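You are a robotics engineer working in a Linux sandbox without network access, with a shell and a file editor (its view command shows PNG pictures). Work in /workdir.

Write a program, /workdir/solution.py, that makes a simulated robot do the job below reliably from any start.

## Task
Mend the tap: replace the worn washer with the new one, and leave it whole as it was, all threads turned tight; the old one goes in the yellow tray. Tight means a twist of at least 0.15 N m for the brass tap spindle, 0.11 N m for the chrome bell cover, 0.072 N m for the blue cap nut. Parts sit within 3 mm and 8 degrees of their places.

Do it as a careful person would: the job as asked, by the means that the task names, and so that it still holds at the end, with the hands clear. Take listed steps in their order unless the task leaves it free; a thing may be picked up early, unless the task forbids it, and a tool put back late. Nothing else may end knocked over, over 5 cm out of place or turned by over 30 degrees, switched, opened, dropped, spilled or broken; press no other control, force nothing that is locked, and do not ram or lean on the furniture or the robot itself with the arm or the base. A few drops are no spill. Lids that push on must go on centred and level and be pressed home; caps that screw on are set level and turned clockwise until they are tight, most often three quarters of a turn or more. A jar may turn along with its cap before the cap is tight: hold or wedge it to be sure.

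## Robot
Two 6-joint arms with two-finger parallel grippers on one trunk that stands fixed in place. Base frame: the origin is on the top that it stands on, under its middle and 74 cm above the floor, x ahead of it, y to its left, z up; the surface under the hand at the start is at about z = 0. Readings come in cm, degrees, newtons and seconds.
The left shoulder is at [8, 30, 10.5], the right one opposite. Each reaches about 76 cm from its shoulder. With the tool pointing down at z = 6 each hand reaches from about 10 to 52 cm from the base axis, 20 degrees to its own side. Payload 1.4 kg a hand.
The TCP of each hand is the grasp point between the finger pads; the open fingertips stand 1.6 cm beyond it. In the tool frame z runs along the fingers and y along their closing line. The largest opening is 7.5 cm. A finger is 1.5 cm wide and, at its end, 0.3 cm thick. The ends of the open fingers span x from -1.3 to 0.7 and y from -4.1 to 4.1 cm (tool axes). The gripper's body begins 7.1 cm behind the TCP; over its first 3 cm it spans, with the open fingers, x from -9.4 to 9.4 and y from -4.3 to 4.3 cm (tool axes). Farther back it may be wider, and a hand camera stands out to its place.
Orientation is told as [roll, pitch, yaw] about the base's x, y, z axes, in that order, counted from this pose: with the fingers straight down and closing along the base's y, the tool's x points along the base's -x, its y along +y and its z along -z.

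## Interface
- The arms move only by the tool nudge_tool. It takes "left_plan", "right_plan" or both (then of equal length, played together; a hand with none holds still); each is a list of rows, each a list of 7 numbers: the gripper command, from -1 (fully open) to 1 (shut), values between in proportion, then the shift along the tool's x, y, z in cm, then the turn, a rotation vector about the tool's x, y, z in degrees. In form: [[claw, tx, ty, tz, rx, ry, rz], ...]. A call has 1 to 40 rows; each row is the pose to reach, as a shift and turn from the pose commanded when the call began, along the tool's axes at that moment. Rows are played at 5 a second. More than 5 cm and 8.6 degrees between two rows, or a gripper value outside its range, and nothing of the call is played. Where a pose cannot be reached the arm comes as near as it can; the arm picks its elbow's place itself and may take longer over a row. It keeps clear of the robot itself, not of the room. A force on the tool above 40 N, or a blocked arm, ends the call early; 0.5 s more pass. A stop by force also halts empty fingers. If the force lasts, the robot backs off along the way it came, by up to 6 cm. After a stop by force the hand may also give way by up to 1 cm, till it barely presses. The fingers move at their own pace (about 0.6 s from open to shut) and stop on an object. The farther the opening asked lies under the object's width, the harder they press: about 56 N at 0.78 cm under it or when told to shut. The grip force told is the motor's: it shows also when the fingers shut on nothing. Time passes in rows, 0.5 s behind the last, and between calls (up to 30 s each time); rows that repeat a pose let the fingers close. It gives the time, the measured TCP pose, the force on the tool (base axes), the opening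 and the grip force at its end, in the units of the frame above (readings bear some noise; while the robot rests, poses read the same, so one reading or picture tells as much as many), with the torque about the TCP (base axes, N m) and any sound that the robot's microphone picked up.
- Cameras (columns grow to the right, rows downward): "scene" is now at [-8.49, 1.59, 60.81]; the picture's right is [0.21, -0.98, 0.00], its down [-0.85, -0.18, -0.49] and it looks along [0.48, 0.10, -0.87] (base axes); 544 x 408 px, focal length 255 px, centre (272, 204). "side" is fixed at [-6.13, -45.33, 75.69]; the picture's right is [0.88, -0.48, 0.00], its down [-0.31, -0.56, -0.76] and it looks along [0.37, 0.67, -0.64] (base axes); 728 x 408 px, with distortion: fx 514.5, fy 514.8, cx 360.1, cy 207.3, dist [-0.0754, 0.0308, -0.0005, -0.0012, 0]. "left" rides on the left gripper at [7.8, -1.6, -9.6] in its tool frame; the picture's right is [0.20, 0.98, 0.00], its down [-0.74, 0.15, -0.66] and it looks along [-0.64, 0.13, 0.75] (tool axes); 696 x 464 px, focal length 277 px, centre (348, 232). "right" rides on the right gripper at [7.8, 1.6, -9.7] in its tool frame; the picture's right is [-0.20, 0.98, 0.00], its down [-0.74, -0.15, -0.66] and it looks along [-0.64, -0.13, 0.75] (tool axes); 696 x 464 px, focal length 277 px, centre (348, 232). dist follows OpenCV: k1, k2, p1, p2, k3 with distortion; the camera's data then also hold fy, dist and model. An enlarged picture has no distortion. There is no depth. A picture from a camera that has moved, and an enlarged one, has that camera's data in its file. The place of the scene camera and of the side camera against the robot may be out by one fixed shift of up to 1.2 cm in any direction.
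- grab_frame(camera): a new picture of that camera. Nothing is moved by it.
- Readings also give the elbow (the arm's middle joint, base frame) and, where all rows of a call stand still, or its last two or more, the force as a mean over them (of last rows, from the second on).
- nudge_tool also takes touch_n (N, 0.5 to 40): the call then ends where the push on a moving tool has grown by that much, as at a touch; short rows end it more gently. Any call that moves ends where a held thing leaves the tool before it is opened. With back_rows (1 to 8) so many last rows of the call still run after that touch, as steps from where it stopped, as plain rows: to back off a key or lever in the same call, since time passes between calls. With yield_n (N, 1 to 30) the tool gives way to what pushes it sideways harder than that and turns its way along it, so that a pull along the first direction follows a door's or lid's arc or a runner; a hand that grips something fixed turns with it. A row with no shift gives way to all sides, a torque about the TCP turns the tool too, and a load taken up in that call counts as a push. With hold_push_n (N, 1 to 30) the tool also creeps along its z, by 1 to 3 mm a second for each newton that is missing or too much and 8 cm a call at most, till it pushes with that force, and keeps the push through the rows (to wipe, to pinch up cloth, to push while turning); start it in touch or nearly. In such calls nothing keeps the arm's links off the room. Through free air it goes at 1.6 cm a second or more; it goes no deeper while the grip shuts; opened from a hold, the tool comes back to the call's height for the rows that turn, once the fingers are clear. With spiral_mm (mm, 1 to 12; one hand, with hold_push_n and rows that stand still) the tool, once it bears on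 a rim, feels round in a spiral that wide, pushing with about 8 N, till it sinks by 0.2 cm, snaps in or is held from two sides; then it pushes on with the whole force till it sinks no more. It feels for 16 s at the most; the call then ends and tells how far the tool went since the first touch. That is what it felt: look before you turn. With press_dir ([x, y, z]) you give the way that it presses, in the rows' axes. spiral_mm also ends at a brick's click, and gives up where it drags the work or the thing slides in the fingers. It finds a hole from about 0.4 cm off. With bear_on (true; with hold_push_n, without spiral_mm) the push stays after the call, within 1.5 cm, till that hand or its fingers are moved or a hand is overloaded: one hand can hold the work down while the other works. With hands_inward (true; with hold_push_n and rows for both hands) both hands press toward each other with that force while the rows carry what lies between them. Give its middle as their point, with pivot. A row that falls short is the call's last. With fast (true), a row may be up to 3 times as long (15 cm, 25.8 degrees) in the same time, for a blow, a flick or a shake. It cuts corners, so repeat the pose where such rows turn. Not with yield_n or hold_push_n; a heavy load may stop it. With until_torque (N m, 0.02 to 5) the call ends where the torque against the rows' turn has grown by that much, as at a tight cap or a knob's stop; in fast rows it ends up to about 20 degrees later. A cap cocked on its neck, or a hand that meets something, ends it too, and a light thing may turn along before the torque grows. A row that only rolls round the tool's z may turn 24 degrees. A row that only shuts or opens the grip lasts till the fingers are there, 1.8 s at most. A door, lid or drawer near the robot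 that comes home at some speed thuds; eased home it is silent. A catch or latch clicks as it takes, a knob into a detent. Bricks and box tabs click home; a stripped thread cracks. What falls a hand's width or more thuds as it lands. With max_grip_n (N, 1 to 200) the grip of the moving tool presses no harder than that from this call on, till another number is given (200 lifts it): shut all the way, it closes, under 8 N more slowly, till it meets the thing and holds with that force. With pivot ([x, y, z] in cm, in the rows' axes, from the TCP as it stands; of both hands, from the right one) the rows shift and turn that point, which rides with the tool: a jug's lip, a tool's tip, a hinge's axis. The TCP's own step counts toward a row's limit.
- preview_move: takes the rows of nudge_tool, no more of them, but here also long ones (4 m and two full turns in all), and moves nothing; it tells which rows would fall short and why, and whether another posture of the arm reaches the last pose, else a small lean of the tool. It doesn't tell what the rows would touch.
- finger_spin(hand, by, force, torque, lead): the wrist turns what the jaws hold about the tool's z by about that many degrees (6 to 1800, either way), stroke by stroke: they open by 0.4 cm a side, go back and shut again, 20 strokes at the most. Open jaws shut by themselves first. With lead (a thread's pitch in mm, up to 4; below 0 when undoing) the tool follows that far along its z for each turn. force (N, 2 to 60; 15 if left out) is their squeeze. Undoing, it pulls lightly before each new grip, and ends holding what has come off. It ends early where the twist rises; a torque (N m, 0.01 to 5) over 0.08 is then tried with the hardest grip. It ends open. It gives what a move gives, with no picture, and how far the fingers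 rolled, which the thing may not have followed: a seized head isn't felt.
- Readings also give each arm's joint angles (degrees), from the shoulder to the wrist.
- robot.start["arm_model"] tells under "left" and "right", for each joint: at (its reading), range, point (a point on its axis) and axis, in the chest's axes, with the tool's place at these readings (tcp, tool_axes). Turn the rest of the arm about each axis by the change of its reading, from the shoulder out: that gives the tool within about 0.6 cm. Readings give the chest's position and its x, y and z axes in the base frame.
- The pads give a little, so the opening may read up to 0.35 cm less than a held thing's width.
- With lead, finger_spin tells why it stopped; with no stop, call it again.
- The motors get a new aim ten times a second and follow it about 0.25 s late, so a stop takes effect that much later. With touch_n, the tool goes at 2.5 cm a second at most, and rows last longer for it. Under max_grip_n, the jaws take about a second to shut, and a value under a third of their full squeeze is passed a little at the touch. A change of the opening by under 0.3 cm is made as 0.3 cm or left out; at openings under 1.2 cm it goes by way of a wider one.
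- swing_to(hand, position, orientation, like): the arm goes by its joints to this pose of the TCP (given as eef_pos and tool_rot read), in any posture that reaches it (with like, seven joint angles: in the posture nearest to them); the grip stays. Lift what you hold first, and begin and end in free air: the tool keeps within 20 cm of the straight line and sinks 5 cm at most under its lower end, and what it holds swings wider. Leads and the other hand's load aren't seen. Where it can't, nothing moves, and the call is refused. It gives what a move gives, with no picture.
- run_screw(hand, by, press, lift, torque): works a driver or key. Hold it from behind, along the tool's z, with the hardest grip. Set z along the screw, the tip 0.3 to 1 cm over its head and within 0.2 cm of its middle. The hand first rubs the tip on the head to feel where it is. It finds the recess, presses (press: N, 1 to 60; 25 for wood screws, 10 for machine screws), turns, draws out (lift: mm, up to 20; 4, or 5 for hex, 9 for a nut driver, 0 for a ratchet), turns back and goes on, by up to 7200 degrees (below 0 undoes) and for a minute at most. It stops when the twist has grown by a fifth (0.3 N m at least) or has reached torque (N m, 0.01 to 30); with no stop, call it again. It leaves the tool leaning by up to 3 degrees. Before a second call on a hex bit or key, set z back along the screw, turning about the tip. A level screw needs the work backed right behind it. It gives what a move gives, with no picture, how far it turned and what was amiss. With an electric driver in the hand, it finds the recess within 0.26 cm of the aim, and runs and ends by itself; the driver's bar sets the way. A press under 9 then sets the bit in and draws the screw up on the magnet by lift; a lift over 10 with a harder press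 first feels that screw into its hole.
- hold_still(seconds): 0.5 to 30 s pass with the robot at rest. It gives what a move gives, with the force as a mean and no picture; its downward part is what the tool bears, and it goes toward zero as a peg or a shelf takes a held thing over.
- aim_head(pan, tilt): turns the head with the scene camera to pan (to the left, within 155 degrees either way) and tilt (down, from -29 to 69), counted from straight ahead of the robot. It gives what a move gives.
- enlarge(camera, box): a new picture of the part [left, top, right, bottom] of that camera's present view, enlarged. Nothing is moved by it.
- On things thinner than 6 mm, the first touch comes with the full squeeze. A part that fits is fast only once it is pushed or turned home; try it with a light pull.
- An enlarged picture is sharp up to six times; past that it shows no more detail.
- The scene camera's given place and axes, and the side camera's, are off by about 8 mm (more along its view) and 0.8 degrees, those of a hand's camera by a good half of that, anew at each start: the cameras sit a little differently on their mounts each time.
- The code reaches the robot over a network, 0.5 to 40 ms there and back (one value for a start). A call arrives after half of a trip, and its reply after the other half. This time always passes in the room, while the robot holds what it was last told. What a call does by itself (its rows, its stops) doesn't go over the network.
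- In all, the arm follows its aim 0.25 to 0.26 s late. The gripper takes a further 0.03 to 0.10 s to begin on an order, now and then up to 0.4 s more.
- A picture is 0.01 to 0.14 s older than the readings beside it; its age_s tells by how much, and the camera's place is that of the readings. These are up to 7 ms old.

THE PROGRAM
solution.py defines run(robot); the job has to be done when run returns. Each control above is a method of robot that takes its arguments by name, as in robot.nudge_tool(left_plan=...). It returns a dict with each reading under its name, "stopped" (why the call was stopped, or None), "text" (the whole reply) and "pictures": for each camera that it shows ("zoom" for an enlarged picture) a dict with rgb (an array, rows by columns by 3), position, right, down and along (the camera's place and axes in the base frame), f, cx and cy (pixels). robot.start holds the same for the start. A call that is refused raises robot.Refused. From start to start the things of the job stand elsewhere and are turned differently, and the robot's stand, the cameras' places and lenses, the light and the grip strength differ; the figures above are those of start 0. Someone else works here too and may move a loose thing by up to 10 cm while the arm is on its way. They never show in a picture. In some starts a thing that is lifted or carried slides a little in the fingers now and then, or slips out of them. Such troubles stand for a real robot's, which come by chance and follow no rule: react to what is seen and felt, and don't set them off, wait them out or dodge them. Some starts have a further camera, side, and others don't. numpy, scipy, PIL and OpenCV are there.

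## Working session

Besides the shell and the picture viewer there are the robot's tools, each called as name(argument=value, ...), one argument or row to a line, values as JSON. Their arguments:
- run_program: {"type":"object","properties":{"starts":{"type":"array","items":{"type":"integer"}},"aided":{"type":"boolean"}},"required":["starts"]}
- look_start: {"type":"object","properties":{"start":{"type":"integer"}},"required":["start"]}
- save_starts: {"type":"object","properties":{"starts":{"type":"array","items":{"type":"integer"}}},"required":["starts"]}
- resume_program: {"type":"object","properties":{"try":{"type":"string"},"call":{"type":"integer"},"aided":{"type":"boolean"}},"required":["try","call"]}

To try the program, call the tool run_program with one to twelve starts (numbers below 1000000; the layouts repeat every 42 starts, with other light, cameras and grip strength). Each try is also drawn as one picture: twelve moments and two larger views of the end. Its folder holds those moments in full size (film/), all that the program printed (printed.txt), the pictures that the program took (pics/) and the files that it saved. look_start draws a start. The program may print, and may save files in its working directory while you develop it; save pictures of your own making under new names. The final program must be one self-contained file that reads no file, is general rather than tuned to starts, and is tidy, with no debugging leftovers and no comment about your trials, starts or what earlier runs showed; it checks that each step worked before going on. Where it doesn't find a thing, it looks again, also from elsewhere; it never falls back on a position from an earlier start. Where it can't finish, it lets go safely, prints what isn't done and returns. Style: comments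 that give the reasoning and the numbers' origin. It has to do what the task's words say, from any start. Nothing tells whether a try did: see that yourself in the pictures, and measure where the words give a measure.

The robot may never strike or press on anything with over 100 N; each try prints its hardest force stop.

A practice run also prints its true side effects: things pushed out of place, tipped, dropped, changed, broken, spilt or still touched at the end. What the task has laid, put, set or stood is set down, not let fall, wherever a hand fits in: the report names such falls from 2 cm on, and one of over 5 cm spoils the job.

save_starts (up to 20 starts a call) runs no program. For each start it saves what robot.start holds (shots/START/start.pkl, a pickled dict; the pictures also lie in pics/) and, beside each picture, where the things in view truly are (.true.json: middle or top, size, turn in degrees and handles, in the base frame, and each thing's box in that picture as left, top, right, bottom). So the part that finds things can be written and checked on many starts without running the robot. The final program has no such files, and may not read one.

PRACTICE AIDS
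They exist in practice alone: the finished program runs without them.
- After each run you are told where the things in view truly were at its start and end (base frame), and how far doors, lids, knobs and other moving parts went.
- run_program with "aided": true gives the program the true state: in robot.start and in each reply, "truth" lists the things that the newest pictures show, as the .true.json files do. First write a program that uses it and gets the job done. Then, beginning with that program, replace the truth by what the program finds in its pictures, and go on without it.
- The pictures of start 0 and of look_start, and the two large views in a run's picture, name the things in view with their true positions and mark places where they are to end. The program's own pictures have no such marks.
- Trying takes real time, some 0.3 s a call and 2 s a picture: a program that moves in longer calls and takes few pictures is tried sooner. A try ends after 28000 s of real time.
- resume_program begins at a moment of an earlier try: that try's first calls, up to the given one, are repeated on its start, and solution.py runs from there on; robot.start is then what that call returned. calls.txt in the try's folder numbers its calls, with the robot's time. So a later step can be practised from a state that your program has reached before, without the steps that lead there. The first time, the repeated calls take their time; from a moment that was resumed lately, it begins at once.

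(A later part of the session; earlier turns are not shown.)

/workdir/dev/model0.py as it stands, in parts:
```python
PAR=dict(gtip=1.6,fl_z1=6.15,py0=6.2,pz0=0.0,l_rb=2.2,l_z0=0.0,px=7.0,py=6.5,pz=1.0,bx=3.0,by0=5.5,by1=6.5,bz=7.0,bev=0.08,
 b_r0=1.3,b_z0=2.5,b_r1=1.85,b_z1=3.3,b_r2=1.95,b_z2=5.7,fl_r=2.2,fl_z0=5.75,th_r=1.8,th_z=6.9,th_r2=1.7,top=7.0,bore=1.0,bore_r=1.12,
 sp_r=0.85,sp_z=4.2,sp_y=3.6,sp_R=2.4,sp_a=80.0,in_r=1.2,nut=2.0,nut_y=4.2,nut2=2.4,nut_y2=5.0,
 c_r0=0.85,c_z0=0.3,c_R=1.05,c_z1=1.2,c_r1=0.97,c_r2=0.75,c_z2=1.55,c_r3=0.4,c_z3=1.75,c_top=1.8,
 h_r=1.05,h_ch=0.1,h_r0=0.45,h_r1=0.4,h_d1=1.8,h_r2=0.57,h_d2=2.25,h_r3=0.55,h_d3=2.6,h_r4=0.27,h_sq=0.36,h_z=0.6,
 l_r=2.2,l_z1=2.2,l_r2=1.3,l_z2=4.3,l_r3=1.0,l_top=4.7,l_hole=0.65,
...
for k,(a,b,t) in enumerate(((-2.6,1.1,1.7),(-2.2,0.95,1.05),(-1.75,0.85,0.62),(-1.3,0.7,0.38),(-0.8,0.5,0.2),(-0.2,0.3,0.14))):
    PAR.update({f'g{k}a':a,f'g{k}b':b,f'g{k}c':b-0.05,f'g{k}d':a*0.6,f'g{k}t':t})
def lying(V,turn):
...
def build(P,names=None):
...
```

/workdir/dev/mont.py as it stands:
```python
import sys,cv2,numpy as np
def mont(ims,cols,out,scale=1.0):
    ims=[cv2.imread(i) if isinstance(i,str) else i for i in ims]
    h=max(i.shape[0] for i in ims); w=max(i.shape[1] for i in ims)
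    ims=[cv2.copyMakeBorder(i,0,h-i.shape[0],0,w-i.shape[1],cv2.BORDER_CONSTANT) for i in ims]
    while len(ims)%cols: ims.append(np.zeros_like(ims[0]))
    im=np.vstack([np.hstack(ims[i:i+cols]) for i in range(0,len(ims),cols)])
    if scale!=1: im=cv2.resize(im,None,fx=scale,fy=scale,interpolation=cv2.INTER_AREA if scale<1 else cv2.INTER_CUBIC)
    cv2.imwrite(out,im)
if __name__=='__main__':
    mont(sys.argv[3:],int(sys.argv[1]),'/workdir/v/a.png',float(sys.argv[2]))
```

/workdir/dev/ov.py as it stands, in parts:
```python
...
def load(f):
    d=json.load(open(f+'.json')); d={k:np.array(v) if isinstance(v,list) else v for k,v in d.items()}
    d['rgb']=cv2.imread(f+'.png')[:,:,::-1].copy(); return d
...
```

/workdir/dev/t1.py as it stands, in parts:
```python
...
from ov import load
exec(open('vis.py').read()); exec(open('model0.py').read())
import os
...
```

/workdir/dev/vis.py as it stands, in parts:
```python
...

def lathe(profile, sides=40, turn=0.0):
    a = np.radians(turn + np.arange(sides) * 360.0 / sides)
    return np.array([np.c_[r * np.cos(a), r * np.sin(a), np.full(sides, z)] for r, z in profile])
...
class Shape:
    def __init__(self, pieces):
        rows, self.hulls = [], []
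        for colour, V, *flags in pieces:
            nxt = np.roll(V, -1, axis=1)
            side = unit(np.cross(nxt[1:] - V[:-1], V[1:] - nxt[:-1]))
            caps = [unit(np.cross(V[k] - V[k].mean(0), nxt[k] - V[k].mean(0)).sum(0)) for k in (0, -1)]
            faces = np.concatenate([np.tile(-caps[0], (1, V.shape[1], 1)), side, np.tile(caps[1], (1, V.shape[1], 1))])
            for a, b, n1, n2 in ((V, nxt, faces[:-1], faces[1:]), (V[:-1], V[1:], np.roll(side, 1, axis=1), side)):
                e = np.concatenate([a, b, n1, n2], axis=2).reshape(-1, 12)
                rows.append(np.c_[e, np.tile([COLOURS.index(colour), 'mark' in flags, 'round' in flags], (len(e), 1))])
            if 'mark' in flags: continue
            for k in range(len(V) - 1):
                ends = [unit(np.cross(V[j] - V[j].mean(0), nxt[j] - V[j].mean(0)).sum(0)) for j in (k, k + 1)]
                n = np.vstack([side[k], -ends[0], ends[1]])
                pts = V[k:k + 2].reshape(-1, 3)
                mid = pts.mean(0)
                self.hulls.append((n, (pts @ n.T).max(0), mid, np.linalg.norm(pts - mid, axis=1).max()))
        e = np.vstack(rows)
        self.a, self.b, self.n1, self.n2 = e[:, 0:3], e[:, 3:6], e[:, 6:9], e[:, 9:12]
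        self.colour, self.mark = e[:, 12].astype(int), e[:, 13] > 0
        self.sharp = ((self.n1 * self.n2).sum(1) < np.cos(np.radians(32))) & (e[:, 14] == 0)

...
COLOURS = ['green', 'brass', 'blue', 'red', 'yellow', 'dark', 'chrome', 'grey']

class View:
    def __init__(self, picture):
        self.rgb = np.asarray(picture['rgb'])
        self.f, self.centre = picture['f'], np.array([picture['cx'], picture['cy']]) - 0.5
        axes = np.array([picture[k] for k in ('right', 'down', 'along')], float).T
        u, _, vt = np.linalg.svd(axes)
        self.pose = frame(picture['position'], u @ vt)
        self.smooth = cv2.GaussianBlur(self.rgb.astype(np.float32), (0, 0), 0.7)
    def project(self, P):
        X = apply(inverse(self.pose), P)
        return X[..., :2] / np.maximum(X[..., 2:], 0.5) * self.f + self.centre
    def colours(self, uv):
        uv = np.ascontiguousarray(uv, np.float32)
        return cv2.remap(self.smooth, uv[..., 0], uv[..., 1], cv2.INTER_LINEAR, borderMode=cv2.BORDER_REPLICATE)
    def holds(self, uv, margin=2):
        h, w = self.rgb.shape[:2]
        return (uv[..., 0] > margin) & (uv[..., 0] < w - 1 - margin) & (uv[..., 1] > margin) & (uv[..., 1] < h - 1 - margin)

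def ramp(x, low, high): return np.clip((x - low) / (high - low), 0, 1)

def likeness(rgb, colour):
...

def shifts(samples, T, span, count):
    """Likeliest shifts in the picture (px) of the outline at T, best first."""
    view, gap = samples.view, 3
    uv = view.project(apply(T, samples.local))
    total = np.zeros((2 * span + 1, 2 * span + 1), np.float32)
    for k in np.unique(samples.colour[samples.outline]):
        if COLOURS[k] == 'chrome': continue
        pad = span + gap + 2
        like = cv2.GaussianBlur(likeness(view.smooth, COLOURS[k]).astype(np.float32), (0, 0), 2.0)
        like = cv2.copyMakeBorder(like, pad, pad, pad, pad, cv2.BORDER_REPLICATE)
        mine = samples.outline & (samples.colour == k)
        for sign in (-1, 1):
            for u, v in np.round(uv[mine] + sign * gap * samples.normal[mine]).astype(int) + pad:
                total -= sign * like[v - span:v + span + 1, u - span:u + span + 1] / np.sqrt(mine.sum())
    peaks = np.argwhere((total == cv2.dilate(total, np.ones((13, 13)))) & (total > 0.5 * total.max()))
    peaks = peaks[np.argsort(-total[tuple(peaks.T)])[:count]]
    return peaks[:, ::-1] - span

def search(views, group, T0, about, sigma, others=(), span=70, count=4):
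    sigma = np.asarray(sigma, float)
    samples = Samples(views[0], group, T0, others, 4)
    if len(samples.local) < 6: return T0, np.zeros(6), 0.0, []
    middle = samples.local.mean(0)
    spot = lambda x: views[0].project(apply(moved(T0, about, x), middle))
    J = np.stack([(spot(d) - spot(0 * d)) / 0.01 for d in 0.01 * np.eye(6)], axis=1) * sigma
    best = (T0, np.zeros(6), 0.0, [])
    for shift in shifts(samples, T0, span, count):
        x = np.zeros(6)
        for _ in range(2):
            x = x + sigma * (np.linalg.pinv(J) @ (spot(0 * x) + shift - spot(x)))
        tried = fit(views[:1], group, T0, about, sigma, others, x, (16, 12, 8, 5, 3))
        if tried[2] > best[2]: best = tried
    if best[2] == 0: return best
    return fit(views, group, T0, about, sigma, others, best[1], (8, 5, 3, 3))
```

```bash
cd /workdir/dev && df -h /workdir | tail -1 && cat ../shots/3/pics/000_left.json | head -c 400; echo; cat > p0.py <<'E'
import cv2
import numpy as np

Z = np.array([0.0, 0.0, 1.0])
DOWN = np.diag([-1.0, 1.0, -1.0])


def rot(v):
    return cv2.Rodrigues(np.radians(np.asarray(v, float)))[0]


def rotvec(R):
    v = 0.5 * np.array([R[2, 1] - R[1, 2], R[0, 2] - R[2, 0], R[1, 0] - R[0, 1]])
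    return unit(v) * np.degrees(np.arctan2(np.linalg.norm(v), 0.5 * (np.trace(R) - 1)))


def frame(p=(0, 0, 0), R=np.eye(3)):
    T = np.eye(4)
    T[:3, :3], T[:3, 3] = R, p
    return T


def upright(p, yaw=0.0):
    return frame(p, rot([0, 0, yaw]))


def inverse(T):
    return frame(-T[:3, :3].T @ T[:3, 3], T[:3, :3].T)


def apply(T, P):
    return np.asarray(P, float) @ T[:3, :3].T + T[:3, 3]


def unit(v):
    return v / np.maximum(np.linalg.norm(v, axis=-1, keepdims=True), 1e-12)


def shifted(T, d):
    return frame(d) @ T


def gap(A, B):
    """Shift and turn that take pose B to pose A, in base axes."""
    return np.r_[A[:3, 3] - B[:3, 3], rotvec(A[:3, :3] @ B[:3, :3].T)]


def plus(T, d):
    return frame(T[:3, 3] + d[:3], rot(d[3:]) @ T[:3, :3])


def yaw_of(T):
    return np.degrees(np.arctan2(-T[0, 1], T[1, 1]))


def tilt_of(T):
    return np.degrees(np.arccos(np.clip(T[2, 2], -1, 1)))


def wrap(angle, period=360.0):
    return (angle + period / 2) % period - period / 2


def ramp(x, low, high):
    return np.clip((x - low) / (high - low), 0, 1)


E
python3 - <<'E'
s=open('vis.py').read()
i=s.index("def lathe")
s=s[i:].replace("def ramp(x, low, high): return np.clip((x - low) / (high - low), 0, 1)\n","")
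s=s.replace('''    def __init__(self, picture):
        self.rgb = np.asarray(picture['rgb'])
        self.f, self.centre = picture['f'], np.array([picture['cx'], picture['cy']]) - 0.5
        axes = np.array([picture[k] for k in ('right', 'down', 'along')], float).T
        u, _, vt = np.linalg.svd(axes)
        self.pose = frame(picture['position'], u @ vt)
''','''    def __init__(self, picture, pose=None):
        self.rgb = np.asarray(picture['rgb'])
        self.f, self.centre = picture['f'], np.array([picture['cx'], picture['cy']]) - 0.5
        self.pose = camera_pose(picture) if pose is None else pose
''').replace("class View:",'''def camera_pose(picture):
    u, _, vt = np.linalg.svd(np.array([picture[k] for k in ('right', 'down', 'along')], float).T)
    return frame(picture['position'], u @ vt)

class View:''')
i=s.index("def shifts"); j=s.index("def search")
s=s[:i]+'''def shifts(samples, T, span, count):
    """Likeliest shifts in the picture (px) of the outline at T, best first."""
    view, apart = samples.view, 3
    pad = span + apart + 2
    uv = view.project(apply(T, samples.local))
    total = np.zeros((2 * span + 1, 2 * span + 1), np.float32)
    def padded(image, blur):
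        image = cv2.GaussianBlur(image.astype(np.float32), (0, 0), blur)
        return cv2.copyMakeBorder(image, pad, pad, pad, pad, cv2.BORDER_REPLICATE)
    def window(image, at):
        u, v = np.round(at).astype(int) + pad
        return image[v - span:v + span + 1, u - span:u + span + 1]
    for k in np.unique(samples.colour[samples.outline]):
        mine = np.flatnonzero(samples.outline & (samples.colour == k))
        if COLOURS[k] == 'chrome':
            down, right = np.gradient(padded(np.sqrt(view.smooth.mean(2)), 1.0))
            for i in mine:
                n, a, b = samples.normal[i], window(right, uv[i]), window(down, uv[i])
                across = np.abs(a * n[0] + b * n[1])
                total += across ** 2 / (a * a + b * b + 0.01) / np.sqrt(len(mine)) * 0.5
        else:
            like = padded(likeness(view.smooth, COLOURS[k]), 2.0)
            for i in mine:
                step = apart * samples.normal[i]
                total += (window(like, uv[i] - step) - window(like, uv[i] + step)) / np.sqrt(len(mine))
    total = cv2.GaussianBlur(total, (0, 0), 1.0)
    peaks = np.argwhere((total == cv2.dilate(total, np.ones((9, 9)))) & (total > 0.5 * total.max()))
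    peaks = peaks[np.argsort(-total[tuple(peaks.T)])[:count]]
    return peaks[:, ::-1] - span

'''+s[j:]
open('p1.py','w').write(s)
E
cat > p3.py <<'E'


class Chain:
    """The arm's six joints, from the model that the robot gives."""

    def __init__(self, model, chest):
        used = [j for j, (low, high) in enumerate(model['range']) if high > low]
        self.used = used
        self.zero, self.limits, self.points, axes = (np.array(model[k], float)[used] for k in ('at', 'range', 'point', 'axis'))
        self.points, self.axes = self.points + chest, unit(axes)
        u, _, vt = np.linalg.svd(np.array(model['tool_axes'], float).T)
        self.home = frame(np.array(model['tcp']) + chest, u @ vt)

    def forward(self, q, jacobian=False):
        T, axes, points = np.eye(4), [], []
        for axis, point, angle in zip(self.axes, self.points, q - self.zero):
            axes.append(T[:3, :3] @ axis)
            points.append(apply(T, point))
            R = rot(axis * angle)
            T = T @ frame(point - R @ point, R)
        T = T @ self.home
        if jacobian:
            return T, np.c_[np.radians(np.cross(axes, T[:3, 3] - np.array(points))), axes].T
        return T

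    def inverse(self, T, q):
        q = np.array(q, float)
        for _ in range(40):
            now, J = self.forward(q, True)
            e = gap(T, now)
            if np.abs(e).max() < 1e-4:
                return q
            step = np.linalg.solve(J.T @ J + 1e-5 * np.eye(6), J.T @ e)
            q = q + step * min(1.0, 20 / np.abs(step).max())
        return None


class GiveUp(Exception):
    pass


PAD = np.array([0.1, 0.0, 1.1])


def hand_at(point, yaw, lean):
    R = rot([0, 0, yaw]) @ rot([0, -lean, 0]) @ DOWN
    return frame(np.asarray(point, float) - R @ PAD, R)


class Arm:
    def __init__(self, robot):
        self.robot, self.reply = robot, robot.start
        self.chain = Chain(robot.start['arm_model']['left'], np.array(robot.start['chest position']))
        self.offsets = np.zeros(6)
        self.sent = self.read()
        self.opening = 7.5
        self.told_mount = inverse(self.sent) @ camera_pose(robot.start['pictures']['left'])
        self.mount = self.told_mount
        self.lens = View(robot.start['pictures']['left'])

    def read(self):
        roll, pitch, yaw = self.reply['left_tool_rot']
        return frame(self.reply['left_eef_pos'], rot([0, 0, yaw]) @ rot([0, pitch, 0]) @ rot([roll, 0, 0]) @ DOWN)

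    def joints(self):
        return np.array(self.reply['left_joint angles'])[self.chain.used]

    def width(self):
        return self.reply['left_grip_width']

    def corrected(self, told):
        q = self.chain.inverse(told, self.joints())
        return told if q is None else self.chain.forward(q + self.offsets)

    def pose(self):
        return self.corrected(self.read())

    def aim(self):
        return self.corrected(self.sent)

    def bearing(self, point):
        return np.degrees(np.arctan2(*(np.asarray(point) - self.chain.points[0])[1::-1]))

    def solve(self, T, margin=1.0):
        seed = np.array([-self.bearing(T[:3, 3]), 15.0, 80.0, 65.0, 90.0, 0.0])
        q = self.chain.inverse(T, seed)
        if q is None:
            return None
        q = q - self.offsets
        return q if np.all((q > self.chain.limits[:, 0] + margin) & (q < self.chain.limits[:, 1] - margin)) else None

    def play(self, poses, opening=None, **options):
        openings = np.broadcast_to(self.opening if opening is None else opening, len(poses))
        rows = []
        for T, width in zip(poses, openings):
            q = self.solve(T, 0.0)
            if q is None:
                raise GiveUp('a pose is out of reach')
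            order = self.chain.forward(q)
            step = inverse(self.sent) @ order
            rows.append([float(v) for v in (1 - width / 3.75, *step[:3, 3], *rotvec(step[:3, :3]))])
        self.reply = self.robot.nudge_tool(left_plan=rows, **options)
        self.opening = float(openings[-1])
        self.sent = self.read() if self.reply['stopped'] else order
        return self.reply['stopped']

    def move(self, *goals, step=3.5, turn=7.5, opening=None, **options):
        poses, last = [], self.aim()
        for goal in goals:
            d = gap(goal, last)
            n = int(max(1, np.linalg.norm(d[:3]) / step + 1, np.linalg.norm(d[3:]) / turn + 1))
            poses += [plus(last, d * k / n) for k in range(1, n + 1)]
            last = goal
        poses.append(last)
        for i in range(0, len(poses), 40):
            stopped = self.play(poses[i:i + 40], opening, **options)
            if stopped:
                return stopped
        return None

    def grip(self, opening, **options):
        return self.play([self.aim()] * 2, opening, **options)

    def settle(self, goal, tries=3, within=0.05, **options):
        self.move(goal, **options)
        for _ in range(tries):
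            e = gap(goal, self.pose())
            if np.abs(e[:3]).max() < within:
                break
            self.play([plus(self.aim(), np.clip(e, -0.5, 0.5))])

    def fingers(self, tool):
        half = self.width() / 2
        return [(SHAPES['fa'], tool @ frame([0, half, 0])), (SHAPES['fb'], tool @ frame([0, -half, 0])), (SHAPES['root'], tool)]

    def look(self, point=None, half=None):
        if point is None:
            picture = self.robot.grab_frame(camera='left')['pictures']['left']
        else:
            self.lens.pose = self.pose() @ self.mount
            picture = self.robot.enlarge(camera='left', box=self.lens.box(point, half))['pictures']['zoom']
        told = camera_pose(picture) @ inverse(self.told_mount)
        tool = self.corrected(told)
        view = View(picture, tool @ self.mount)
        view.told, view.tool = told, tool
        return view

E
python3 - <<'E'
s=open('p1.py').read()
s=s.replace("    def colours(self, uv):",'''    def box(self, point, half):
        size = np.array(self.rgb.shape[1::-1])
        share = np.clip(2 * half * self.f / max(apply(inverse(self.pose), point)[2], 1.0) / size[1], 1 / 6, 1)
        corner = np.clip(self.project(point) - size * share / 2, 0, size * (1 - share))
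        return [int(v) for v in (*corner, *(corner + size * share))]
    def colours(self, uv):''')
open('p1.py','w').write(s)
E
```

```text
/dev/vda        252G  2.0G   80G   3% /
{"position": [32.04, 28.14, 21.21], "right": [-0.2039, 0.979, -0.0007], "down": [0.745, 0.1556, 0.6486], "along": [0.6351, 0.1317, -0.7611], "f": 276.8, "cx": 348.0, "cy": 232.0, "age_s": 0.041}
```

```bash
cd /workdir/dev && cat ../runs/011_start7/pics/295_left.json; echo; cat ../runs/011_start7/pics/296_zoom.json; echo; tail -5 ../runs/011_start7/calls.txt | cut -c1-200; ls ../runs/011_start7; python3 -c "
import json;P=json.load(open('par.json'));print({k:round(v,2) for k,v in P.items() if k[0] in 'cw'})"
```

```text
{"position": [18.94, 20.43, 21.83], "right": [0.3349, 0.9399, -0.0665], "down": [0.5089, -0.1211, 0.8522], "along": [0.793, -0.3193, -0.5189], "f": 276.8, "cx": 348.0, "cy": 232.0, "age_s": 0.053}
{"position": [18.94, 20.43, 21.83], "right": [0.3349, 0.9399, -0.0665], "down": [0.5089, -0.1211, 0.8522], "along": [0.793, -0.3194, -0.5189], "f": 1284.3, "cx": 320.2, "cy": 751.7, "age_s": 0.03}
288 514.6 s nudge_tool
289 514.6 s grab_frame
290 515.7 s nudge_tool
291 516.5 s nudge_tool
292 516.5 s grab_frame
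calls.txt
film
film.png
pics
printed.txt
solution.py
{'c_r0': 0.85, 'c_z0': 0.0, 'c_R': 1.02, 'c_z1': 1.13, 'c_r1': 1.03, 'c_r2': 0.76, 'c_z2': 1.55, 'c_r3': 0.43, 'c_z3': 1.75, 'c_top': 1.8, 'w_r': 0.95, 'w_z': 0.5, 'w_s': 0.34, 'w_z1': 3.36, 'w_s2': 0.2, 'w_top': 3.45}
```

```bash
cd /workdir/dev && python3 - <<'E'
import json
P=json.load(open('par.json')); P.update(c_z0=0.2,w_s=0.32,th_r=1.77); json.dump(P,open('par.json','w'))
E
cat > p4.py <<'E'

class Part:
    def __init__(self, name, seat, grip, width, opening, period=0, pitch=0.0, turns=0, tight=0.0, squeeze=25):
        self.name, self.seat, self.grip, self.width, self.opening = name, seat, grip, width, opening
        self.period, self.pitch, self.turns, self.tight, self.squeeze = period, pitch, turns, tight, squeeze
        self.shape = SHAPES[name]
        self.on_tap = frame([0, 0, seat])
        self.pose = None


CLEAR = 17.2
STROKE = 120.0


class Job:
    def __init__(self, robot):
        self.robot, self.arm = robot, Arm(robot)
        self.cap = Part('cap', 13.3, 0.85, 2.0, 3.6, 0, 0.08, 2200, 0.072)
        self.handle = Part('handle', 12.1, 0.75, 2.6, 5.0, 90)
        self.bell = Part('bell', 6.2, 1.25, 4.3, 6.0, 0, 0.15, 1140, 0.11)
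        self.spindle = Part('spindle', 6.4, 1.6, 2.37, 4.2, 60, 0.15, 1500, 0.15)
        self.worn = Part('worn', 5.55, 2.65, 0.6, 2.6)
        self.new = Part('new', 5.55, 2.65, 0.6, 2.6)
        self.new.on_tap = None
        self.parts = [self.worn, self.new, self.spindle, self.bell, self.handle, self.cap]
        self.lean, self.tap, self.held, self.hold = 24.0, None, None, None

    # ------------------------------------------------------------ seeing
    def tap_group(self):
        return [(SHAPES['holder'], np.eye(4))] + [(p.shape, p.on_tap) for p in self.parts
                                                  if p.on_tap is not None and p not in (self.worn, self.new)]

    def in_the_way(self, view):
        return self.arm.fingers(view.tool) + ([(self.held.shape, view.tool @ self.hold)] if self.held else [])

    def find_fingers(self, views):
        arm = self.arm
        near = [View(dict(rgb=v.rgb, f=v.f, cx=v.centre[0] + 0.5, cy=v.centre[1] + 0.5), arm.told_mount) for v in views]
        *group, root = arm.fingers(np.eye(4))
        ray, sigma = unit(PAD - arm.told_mount[:3, 3]), [0.35] * 3 + [0.3] * 3
        tries = [search(near[k:] + near[:k], group, frame(d * ray), arm.told_mount, sigma, [root], 20, 1)
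                 for d in (-1.0, -0.5, 0.0, 0.5, 1.0) for k in (0, 1)]
        T, _, quality, _ = max(tries, key=lambda t: t[2])
        note('fingers', quality, T[:3, 3])
        if quality < 0.6:
            raise GiveUp('the hand camera does not show the fingertips')
        arm.mount = inverse(T) @ arm.told_mount

    def survey(self):
        arm = self.arm
        foot = self.tap[:3, 3]
        b = arm.bearing(foot)
        back = -rot([0, 0, b])[:, 0]
        arm.move(hand_at([*apply(arm.aim(), PAD)[:2], 19.0], 0, 24), opening=7.5)
        views = []
        for away, height, turn in ((6, 18.5, 0), (2, 18, -50), (2, 18, 50), (7, 15, 0)):
            goal = hand_at(foot + away * back + height * Z, b + turn, 26)
            if arm.solve(goal) is None:
                continue
            arm.move(goal)
            views.append(arm.look())
            if len(views) == 1:
                tips = arm.look(apply(arm.pose(), [0, 0, 0.5]), 3.4)
        self.find_fingers(views + [tips])
        seen = []
        for view in views:
            view.pose = view.tool @ arm.mount
            T, x, quality, _ = search([view], self.tap_group(), self.tap, view.tool, [1.2] * 3 + [4] * 3, arm.fingers(view.tool))
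            note('survey', quality, x)
            if quality > 0.45:
                seen.append((arm.chain.inverse(view.told, arm.joints()), inverse(T) @ view.tool))
        if len(seen) < 2:
            raise GiveUp('the hand camera does not show the tap')

        def misfit(x):
            tap = upright([x[6], x[7], 0], x[8])
            return np.concatenate([gap(arm.chain.forward(q + x[:6]), tap @ tool) / ([0.1] * 3 + [0.35] * 3) for q, tool in seen] + [x[:6] / 2.5])
        best = least_squares(misfit, np.r_[np.zeros(6), foot[:2], yaw_of(self.tap)], loss='soft_l1', f_scale=2.0)
        arm.offsets, self.tap = best.x[:6], upright([*best.x[6:8], 0], best.x[8])
        note('offsets', best.x, 'cost', best.cost)
        foot = self.tap[:3, 3]
        b = arm.bearing(foot)
        for self.lean in range(16, 36, 2):
            if all(arm.solve(hand_at(foot + z * Z, b + turn, self.lean), 2.5) is not None
                   for z, turn in ((15.6, -62), (15.6, 62), (CLEAR, -46), (CLEAR, 46), (CLEAR + 1, 0), (9, -90), (9, 90))):
                break
        note('lean', self.lean)

    def see_tap(self, height, half=3.5):
        """Refits the tap; returns the views."""
        arm = self.arm
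        wide = arm.look()
        T0 = upright(self.tap[:3, 3], yaw_of(self.tap))
        about, sigma = frame(T0[:3, 3] + 8 * Z), [1.5, 1.5, 0.3, 0.5, 0.5, 5]
        others = self.in_the_way(wide)
        T, x, quality, _ = search([wide], self.tap_group(), T0, about, sigma, others, 25, 3)
        if quality < 0.4:
            raise GiveUp('the tap is not where it was')
        views = [wide, arm.look(apply(T, [0, 0, height]), half)]
        self.tap, x, quality, _ = fit(views, self.tap_group(), T0, about, sigma, others, x, (6, 4, 3))
        note('tap', quality, x)
        return views

    def see_held(self, views=None):
        arm, part = self.arm, self.held
        if views is None:
            views = [arm.look(), arm.look(apply(arm.pose() @ self.hold, part.shape.middle), part.shape.size * 0.6 + 0.6)]
        tool = views[0].tool
        about = upright(apply(tool, PAD), yaw_of(tool))
        sigma = [0.4, 0.12, 0.4, 1.5, 6, 8 if part.period else 0.01]
        T, x, quality, _ = search(views, [(part.shape, np.eye(4))], tool @ self.hold, about, sigma, arm.fingers(tool), 15, 3)
        note('held', part.name, quality, x)
        if quality > 0.35:
            self.hold = inverse(tool) @ T
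        return quality

    def see_loose(self, part):
        arm = self.arm
        wide = arm.look()
        about, sigma = frame(apply(part.pose, [0, 0, part.grip])), [1.5, 1.5, 0.25, 0.7, 0.7, 8 if part.period else 0.01]
        group, others = [(part.shape, np.eye(4))], arm.fingers(wide.tool)
        T, x, quality, _ = search([wide], group, part.pose, about, sigma, others, 45, 3)
        views = [wide, arm.look(apply(T, part.shape.middle), part.shape.size * 0.6 + 0.6)]
        T, x, quality, _ = fit(views, group, part.pose, about, sigma, others, x, (8, 5, 3, 3))
        note('loose', part.name, quality, x)
        if quality < 0.35:
            raise GiveUp(f'the {part.name} is not where it was')
        part.pose = T

    # ------------------------------------------------------------ handling
    def grip_yaw(self, part, pose, wanted):
        if not part.period:
            return wanted
        return wanted + wrap(yaw_of(pose) + part.period / 2 - wanted, part.period)

    def travel(self, goal, opening=None):
        """Up, across at a height that clears the tap, and down."""
        arm = self.arm
        here = arm.aim()
        top = [shifted(T, max(0.0, CLEAR - apply(T, PAD)[2]) * Z) for T in (here, goal)]
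        top = [self.reachable(T) for T in top]
        if arm.move(*top, goal, opening=opening):
            raise GiveUp('the arm met something on its way')

    def reachable(self, T):
        """T, leaned outward about the pads as far as the wrist needs."""
        for extra in range(0, 40, 2):
            leaned = T @ frame(PAD, rot([0, -extra, 0])) @ frame(-PAD)
            if self.arm.solve(leaned, 2.0) is not None:
                return leaned
        raise GiveUp('a pose is out of reach')

    def carrying(self, place, yaw):
        """Hand pose that has the held part stand upright at place."""
        T = inverse(self.hold)
        return upright(place, yaw - yaw_of(T)) @ T

    def arc(self, centre, start, by, rise, step):
        n = int(np.ceil(abs(by) / step))
        return [frame(centre + rise * k / n * Z, rot([0, 0, by * k / n])) @ frame(-centre) @ start for k in range(1, n + 1)]

    def close_on(self, part):
        self.arm.grip(0.0, max_grip_n=part.squeeze)
        note('closed', part.name, self.arm.width())
        return abs(self.arm.width() - part.width) < 0.45

    def take_off(self, part):
        arm = self.arm
        b = arm.bearing(self.tap[:3, 3])
        top = max(p.seat + p.shape.height for p in self.parts if p.on_tap is not None)
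        above = max(top + 1.8, 12.0)
        self.travel(hand_at(apply(self.tap, [0, 0, above]) - 2 * rot([0, 0, b])[:, 0], b, self.lean), part.opening)
        self.see_tap(top - 2.0)
        seat = self.tap @ part.on_tap
        centre = apply(seat, [0, 0, part.grip])
        yaw = self.grip_yaw(part, seat, b - STROKE / 2 if part.pitch else b)
        arm.move(hand_at(centre + (above - centre[2]) * Z, yaw, self.lean), hand_at(centre + 0.8 * Z, yaw, self.lean))
        arm.settle(hand_at(centre, yaw, self.lean), 1, step=1.0)
        if not self.close_on(part):
            raise GiveUp(f'the fingers missed the {part.name}')
        hold = inverse(arm.pose()) @ seat
        if part.pitch:
            self.unscrew(part, centre, yaw)
        part.on_tap, self.held, self.hold = None, part, hold
        top = max([7.1] + [p.seat + p.shape.height for p in self.parts if p.on_tap is not None])
        arm.move(shifted(arm.aim(), (top + 0.8 + part.grip - apply(arm.aim(), PAD)[2]) * Z), step=1.5)
        centre = apply(arm.aim(), PAD)
        arm.move(hand_at(centre, b, self.lean))
        if abs(arm.width() - part.width) > 0.45:
            raise GiveUp(f'the {part.name} slipped')
        self.see_held()
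        check(self, part)

    def unscrew(self, part, centre, yaw):
        arm = self.arm
        rise = part.pitch * STROKE / 360
        for stroke in range(1, int(part.turns / STROKE * 1.5)):
            rows = self.arc(centre, hand_at(centre, yaw, self.lean), STROKE, rise, 20)
            arm.play(rows + rows[-1:], 0.0, fast=True)
            centre = centre + rise * Z
            if stroke == 1: note('stroke', arm.width(), gap(arm.pose(), arm.aim()), arm.reply['left_moment'])
            if stroke * STROKE > part.turns - 3 * STROKE:
                before = arm.pose()[2, 3]
                arm.move(shifted(rows[-1], 0.8 * Z))
                note('pull', stroke, arm.pose()[2, 3] - before)
                if arm.pose()[2, 3] - before > 0.5:
                    return
                arm.move(rows[-1])
            rows = rows[-1:] * 2 + self.arc(centre, rows[-1], -STROKE, 0, 24)
            arm.play(rows + rows[-1:] * 3, [part.opening - 0.4] * (len(rows) + 1) + [0.0] * 2, fast=True)
        raise GiveUp(f'the {part.name} does not come off')

    def set_down(self, place):
        arm, part = self.arm, self.held
        b = arm.bearing(place)
        self.travel(self.reachable(self.carrying(place + 1.5 * Z, b)))
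        self.see_held()
        arm.move(self.reachable(self.carrying(place - 0.5 * Z, b)), step=0.4)
        part.pose = arm.pose() @ self.hold
        note('set', part.name, part.pose[:3, 3] - place, tilt_of(part.pose), arm.reply['left_contact_force'])
        arm.move(shifted(arm.aim(), 0.5 * (arm.pose() - arm.aim())[2, 3] * Z))
        arm.grip(part.opening)
        part.pose = upright(part.pose[:3, 3], yaw_of(part.pose))
        self.held = None
        arm.move(shifted(arm.aim(), (part.shape.height - part.grip + 2.0) * Z), step=2.0)

    def pick_up(self, part, wanted=0.0):
        arm = self.arm
        b = arm.bearing(part.pose[:3, 3])
        yaw = self.grip_yaw(part, part.pose, b + wanted)
        above = part.shape.height + 2.5
        self.travel(hand_at(apply(part.pose, [0, 0, above]) - 1.0 * rot([0, 0, yaw])[:, 0], yaw, self.lean), part.opening)
        self.see_loose(part)
        centre = apply(part.pose, [0, 0, part.grip])
        yaw = self.grip_yaw(part, part.pose, yaw)
        arm.move(hand_at(centre + (above - part.grip) * Z, yaw, self.lean), hand_at(centre + 0.8 * Z, yaw, self.lean), step=2.0)
        arm.settle(hand_at(centre, yaw, self.lean), 2, step=1.0)
        hold = inverse(arm.pose()) @ part.pose
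        if not self.close_on(part):
            raise GiveUp(f'the fingers missed the {part.name}')
        hold[1, 3] = 0.0
        self.held, self.hold, part.pose = part, hold, None
        arm.move(shifted(arm.aim(), 3 * Z), step=1.5)
        self.see_held()
        check(self, part)

    def hover(self, part, height, yaw=None):
        arm = self.arm
        b = arm.bearing(self.tap[:3, 3])
        yaw = b if yaw is None else yaw
        self.travel(self.carrying(apply(self.tap, [0, 0, height + 1.0]), yaw))
        for _ in range(2):
            self.see_held(self.see_tap(height + 0.5))
            arm.settle(self.carrying(apply(self.tap, [0, 0, height]), yaw))
            check(self, part)
E
cat > dbg.py <<'E'

import pickle, time, json
np.set_printoptions(precision=2, suppress=True, linewidth=200)
LOG = []; COUNT = [0]; NOW = [None]
def note(*a):
    print(f"{NOW[0].reply['time_s']:6.1f}", *[round(float(x), 2) if isinstance(x, (float, np.floating)) else x for x in a], flush=True)
LONG = dict(cap='blue cap nut', handle='chrome cross handle', bell='chrome bell cover', spindle='brass tap spindle', worn='worn washer', new='new washer', tap='tap in its holder', tray='grey parts tray', yellow='yellow tray')
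TRUTH = {}
def learn(r):
    for t in r.get('truth', []): TRUTH[t['name']] = t
def T_(n): return TRUTH.get(LONG[n])
def check(job, part):
    if not TRUTH: return
    learn(job.robot.grab_frame(camera='left')); COUNT[0] += 1
    t = T_(part.name)
    if t is None: return
    mine = job.arm.pose() @ job.hold if job.held is part else (part.pose if part.pose is not None else job.tap @ part.on_tap)
    rel = rot([0, 0, -job.arm.bearing(job.tap[:3, 3])])
    note('   CHECK', part.name, 'mine', rel @ (apply(mine, [0, 0, part.shape.height / 2]) - job.tap[:3, 3]), 'tilt', tilt_of(mine), 'yaw', wrap(yaw_of(mine) - yaw_of(job.tap)),
         'true', rel @ (np.array(t['centre']) - AXIS[0]), 'tilt', t['tilt'], 'yaw', wrap(t['yaw'] - T_('tap')['yaw']), 'holder', T_('tap')['centre'][:2], T_('tap')['yaw'])
AXIS = [None]
_look = Arm.look
def look(self, *a):
    v = _look(self, *a); v.number = COUNT[0]; COUNT[0] += 1; return v
Arm.look = look
_fit = fit
DEPTH = [0]
def record(views, group, T0, about, sigma, others, out):
    names = {id(s): n for n, s in SHAPES.items()}
    LOG.append(dict(t=NOW[0].reply['time_s'], views=[(getattr(v, 'number', None), v.pose) for v in views], spec=[(names.get(id(s)), l) for s, l in group], T0=T0, about=about, sigma=sigma,
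                    others=[(names.get(id(s)), l) for s, l in others], T=out[0], x=out[1], q=out[2]))
def fit(views, group, T0, about, sigma, others=(), *a, **k):
    out = _fit(views, group, T0, about, sigma, others, *a, **k)
    if not DEPTH[0]: record(views, group, T0, about, sigma, others, out)
    return out
_search = search
def search(views, group, T0, about, sigma, others=(), *a, **k):
    DEPTH[0] += 1
    out = _search(views, group, T0, about, sigma, others, *a, **k)
    DEPTH[0] -= 1
    record(views, group, T0, about, sigma, others, out)
    return out
def state(job):
    a = job.arm
    return dict(arm={k: getattr(a, k) for k in ('offsets', 'sent', 'opening', 'told_mount', 'mount')}, lean=job.lean, tap=job.tap, held=job.held and job.held.name, hold=job.hold,
                parts={p.name: (p.on_tap, p.pose) for p in job.parts}, axis=AXIS[0], t=a.reply['time_s'], chain=vars(a.chain))
MARKS = {}
def mark(job, name):
    MARKS[name] = state(job); note('MARK', name)
def dump():
    pickle.dump(dict(log=LOG, marks=MARKS), open('log.pkl', 'wb'))
E
cat > r1.py <<'E'
def run(robot):
    job = Job(robot); NOW[0] = job.arm; learn(robot.start); arm = job.arm
    AXIS[0] = np.array([*T_('cap')['centre'][:2], 0])
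    job.tap = upright(AXIS[0], T_('tap')['yaw'])
    try:
        job.survey()
        for n in ('tray', 'new'): print(T_(n))
        off = job.tap[:3, 3] - AXIS[0]
        tray = upright([*T_('tray')['centre'][:2], 0.5], T_('tray')['yaw'])
        job.new.pose = upright([*T_('new')['centre'][:2], 0.5]) ; print('washer in tray', apply(inverse(tray), job.new.pose[:3, 3]))
        spots = dict(cap=[-6.5, -8], handle=[-0.5, -2], bell=[-6, 5], spindle=[5, 7])
        w = apply(inverse(tray), job.new.pose[:3, 3])
        for part in (job.cap, job.handle, job.bell, job.spindle):
            job.take_off(part); mark(job, 'off ' + part.name)
            job.set_down(apply(tray, [*spots[part.name], 0])); check(job, part)
        mark(job, 'bare')
        job.take_off(job.worn)
        job.set_down(np.array([*T_('yellow')['centre'][:2], 0.4]) + off); check(job, job.worn)
        job.pick_up(job.new); mark(job, 'new')
        job.hover(job.new, 7.6); mark(job, 'hover new')
        arm.move(shifted(arm.aim(), -2.4 * Z), step=0.4); note('in', gap(arm.pose(), arm.aim())); check(job, job.new)
        arm.grip(2.6); job.held = None; job.new.on_tap = frame([0, 0, 5.55]); arm.move(shifted(arm.aim(), 4 * Z)); check(job, job.new)
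        job.pick_up(job.spindle); mark(job, 'spindle')
        job.hover(job.spindle, 9.5); mark(job, 'hover spindle')
    except GiveUp as e:
        note('GAVE UP', e)
    finally:
        dump()
E
cat > mk.py <<'E'
import sys,json,pickle,base64
out=open('p0.py').read().replace('import numpy as np\n','import numpy as np\nfrom scipy.optimize import least_squares\n',1)+open('p1.py').read()
m=open('model0.py').read(); m=m[:m.index('SEAT=')]
out+=m+'PAR.update('+repr({k:round(v,3) for k,v in json.load(open('par.json')).items()})+')\nSHAPES=build(PAR)\n'
out+=''.join(open(f).read() for f in ('p3.py','p4.py','dbg.py'))
if len(sys.argv)>3:
    st=pickle.load(open(f'../runs/{sys.argv[2]}/log.pkl','rb'))['marks'][sys.argv[3]]
    out+='SAVED=pickle.loads('+repr(pickle.dumps(st))+')\n'
    calls=[l.split() for l in open(f'../runs/{sys.argv[2]}/calls.txt') if l[0].isdigit()]
    print('resume at', [c for c in calls if abs(float(c[1])-st['t'])<0.06 and c[3]=='nudge_tool'])
out+=open(sys.argv[1]).read()
open('../solution.py','w').write(out)
E
python3 - <<'E'
s=open('p1.py').read()
s=s.replace("        self.colour, self.mark =","""        self.height = self.a[:, 2].max()
        self.middle, self.size = self.height / 2 * Z, np.ptp(self.a, axis=0).max()
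        self.colour, self.mark =""")
open('p1.py','w').write(s)
E
python3 - <<'E'
import json,numpy as np,glob
from base import rot
for s in (0,1,2,3,4,5):
    t={}
    for f in glob.glob(f'../shots/{s}/pics/*.true.json'):
        j=json.load(open(f)); j=j if isinstance(j,list) else j.get('things',j)
        t.update({x['name']:x for x in j})
    T=t['grey parts tray']
    print(s,T['yaw'],[ (n,(rot([0,0,-T['yaw']])@(np.array(t[n]['centre'])-T['centre'])).round(1)) for n in t if 'washer' in n or 'ring' in n or 'stand' in n])
print(list(t))
E
python3 mk.py r1.py && cd .. && python3 -c "
import solution,pickle
class R: start=pickle.load(open('shots/3/start.pkl','rb'))
j=solution.Job(R); a=j.arm; print(a.joints(),a.solve(a.read()),a.mount)
import numpy as np
T=solution.hand_at([30,10,10],0,10); print(T@solution.frame(solution.PAD,solution.rot([0,-10,0]))@solution.frame(-solution.PAD)-solution.hand_at([30,10,10],0,20))"
```

```text
0 -91.0 [('new washer', array([ 5. , -7. ,  1.3]))]
1 -73.0 [('new washer', array([ 5. , -7.1,  1.3]))]
2 -67.0 [('new washer', array([ 5.1, -7. ,  1.3]))]
3 -87.0 [('new washer', array([ 5. , -7. ,  1.3]))]
4 -78.0 [('new washer', array([ 5.1, -7. ,  1.3]))]
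5 -94.0 [('new washer', array([ 5. , -7.1,  1.3]))]
['tap in its holder', 'new washer', 'chrome cross handle', 'brass tap spindle', 'chrome bell cover', 'blue cap nut', 'canilla scrap', 'grey parts tray', 'yellow tray', 'tap leaflet']
[ 0.4 25.2 76.3 79.1 89.8  0.4] [ 0.41 25.22 76.21 79.16 89.79  0.41] [[ 0.2  -0.74 -0.64  7.85]
 [ 0.98  0.15  0.13 -1.56]
 [-0.   -0.66  0.75 -9.69]
 [ 0.    0.    0.    1.  ]]
[[ 0.  0. -0.  0.]
 [ 0.  0.  0.  0.]
 [ 0.  0.  0.  0.]
 [ 0.  0.  0.  0.]]
```

```bash
cd /workdir/dev && python3 - <<'E'
from base import *
# where the wooden ring lies in the tray (scene camera rays cut at z=1.2)
import glob
ims=[]
for s in (2,5,7,8,10,12):
    st=pickle.load(open(f'../shots/{s}/start.pkl','rb')); t={}
    for f in glob.glob(f'../shots/{s}/pics/*.true.json'):
        j=json.load(open(f)); t.update({x['name']:x for x in (j if isinstance(j,list) else j.get('things',j))})
    T=t['grey parts tray']; d=st['pictures']['left']
    g=np.stack(np.meshgrid(np.arange(-13,13,.1),np.arange(15,-15,-.1)),-1); P=np.concatenate([g,0*g[...,:1]+1.0],-1)@rot([0,0,T['yaw']]).T+[*T['centre'][:2],0]
    X=(P-d['position'])@np.array([d['right'],d['down'],d['along']]).T; uv=(X[...,:2]/X[...,2:]*d['f']+[d['cx'],d['cy']]).astype(np.float32)
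    ims.append(cv2.remap(d['rgb'][:,:,::-1].copy(),uv[...,0],uv[...,1],1))
from mont import mont; mont(ims,6,'../v/a.png')
E
sed -i 's/spots = dict(.*/spots = dict(cap=[-6.5, -8.5], handle=[-1, -2.5], bell=[6, 2.5], spindle=[1, 8])/' r1.py && python3 mk.py r1.py
```

```text
(no output)
```

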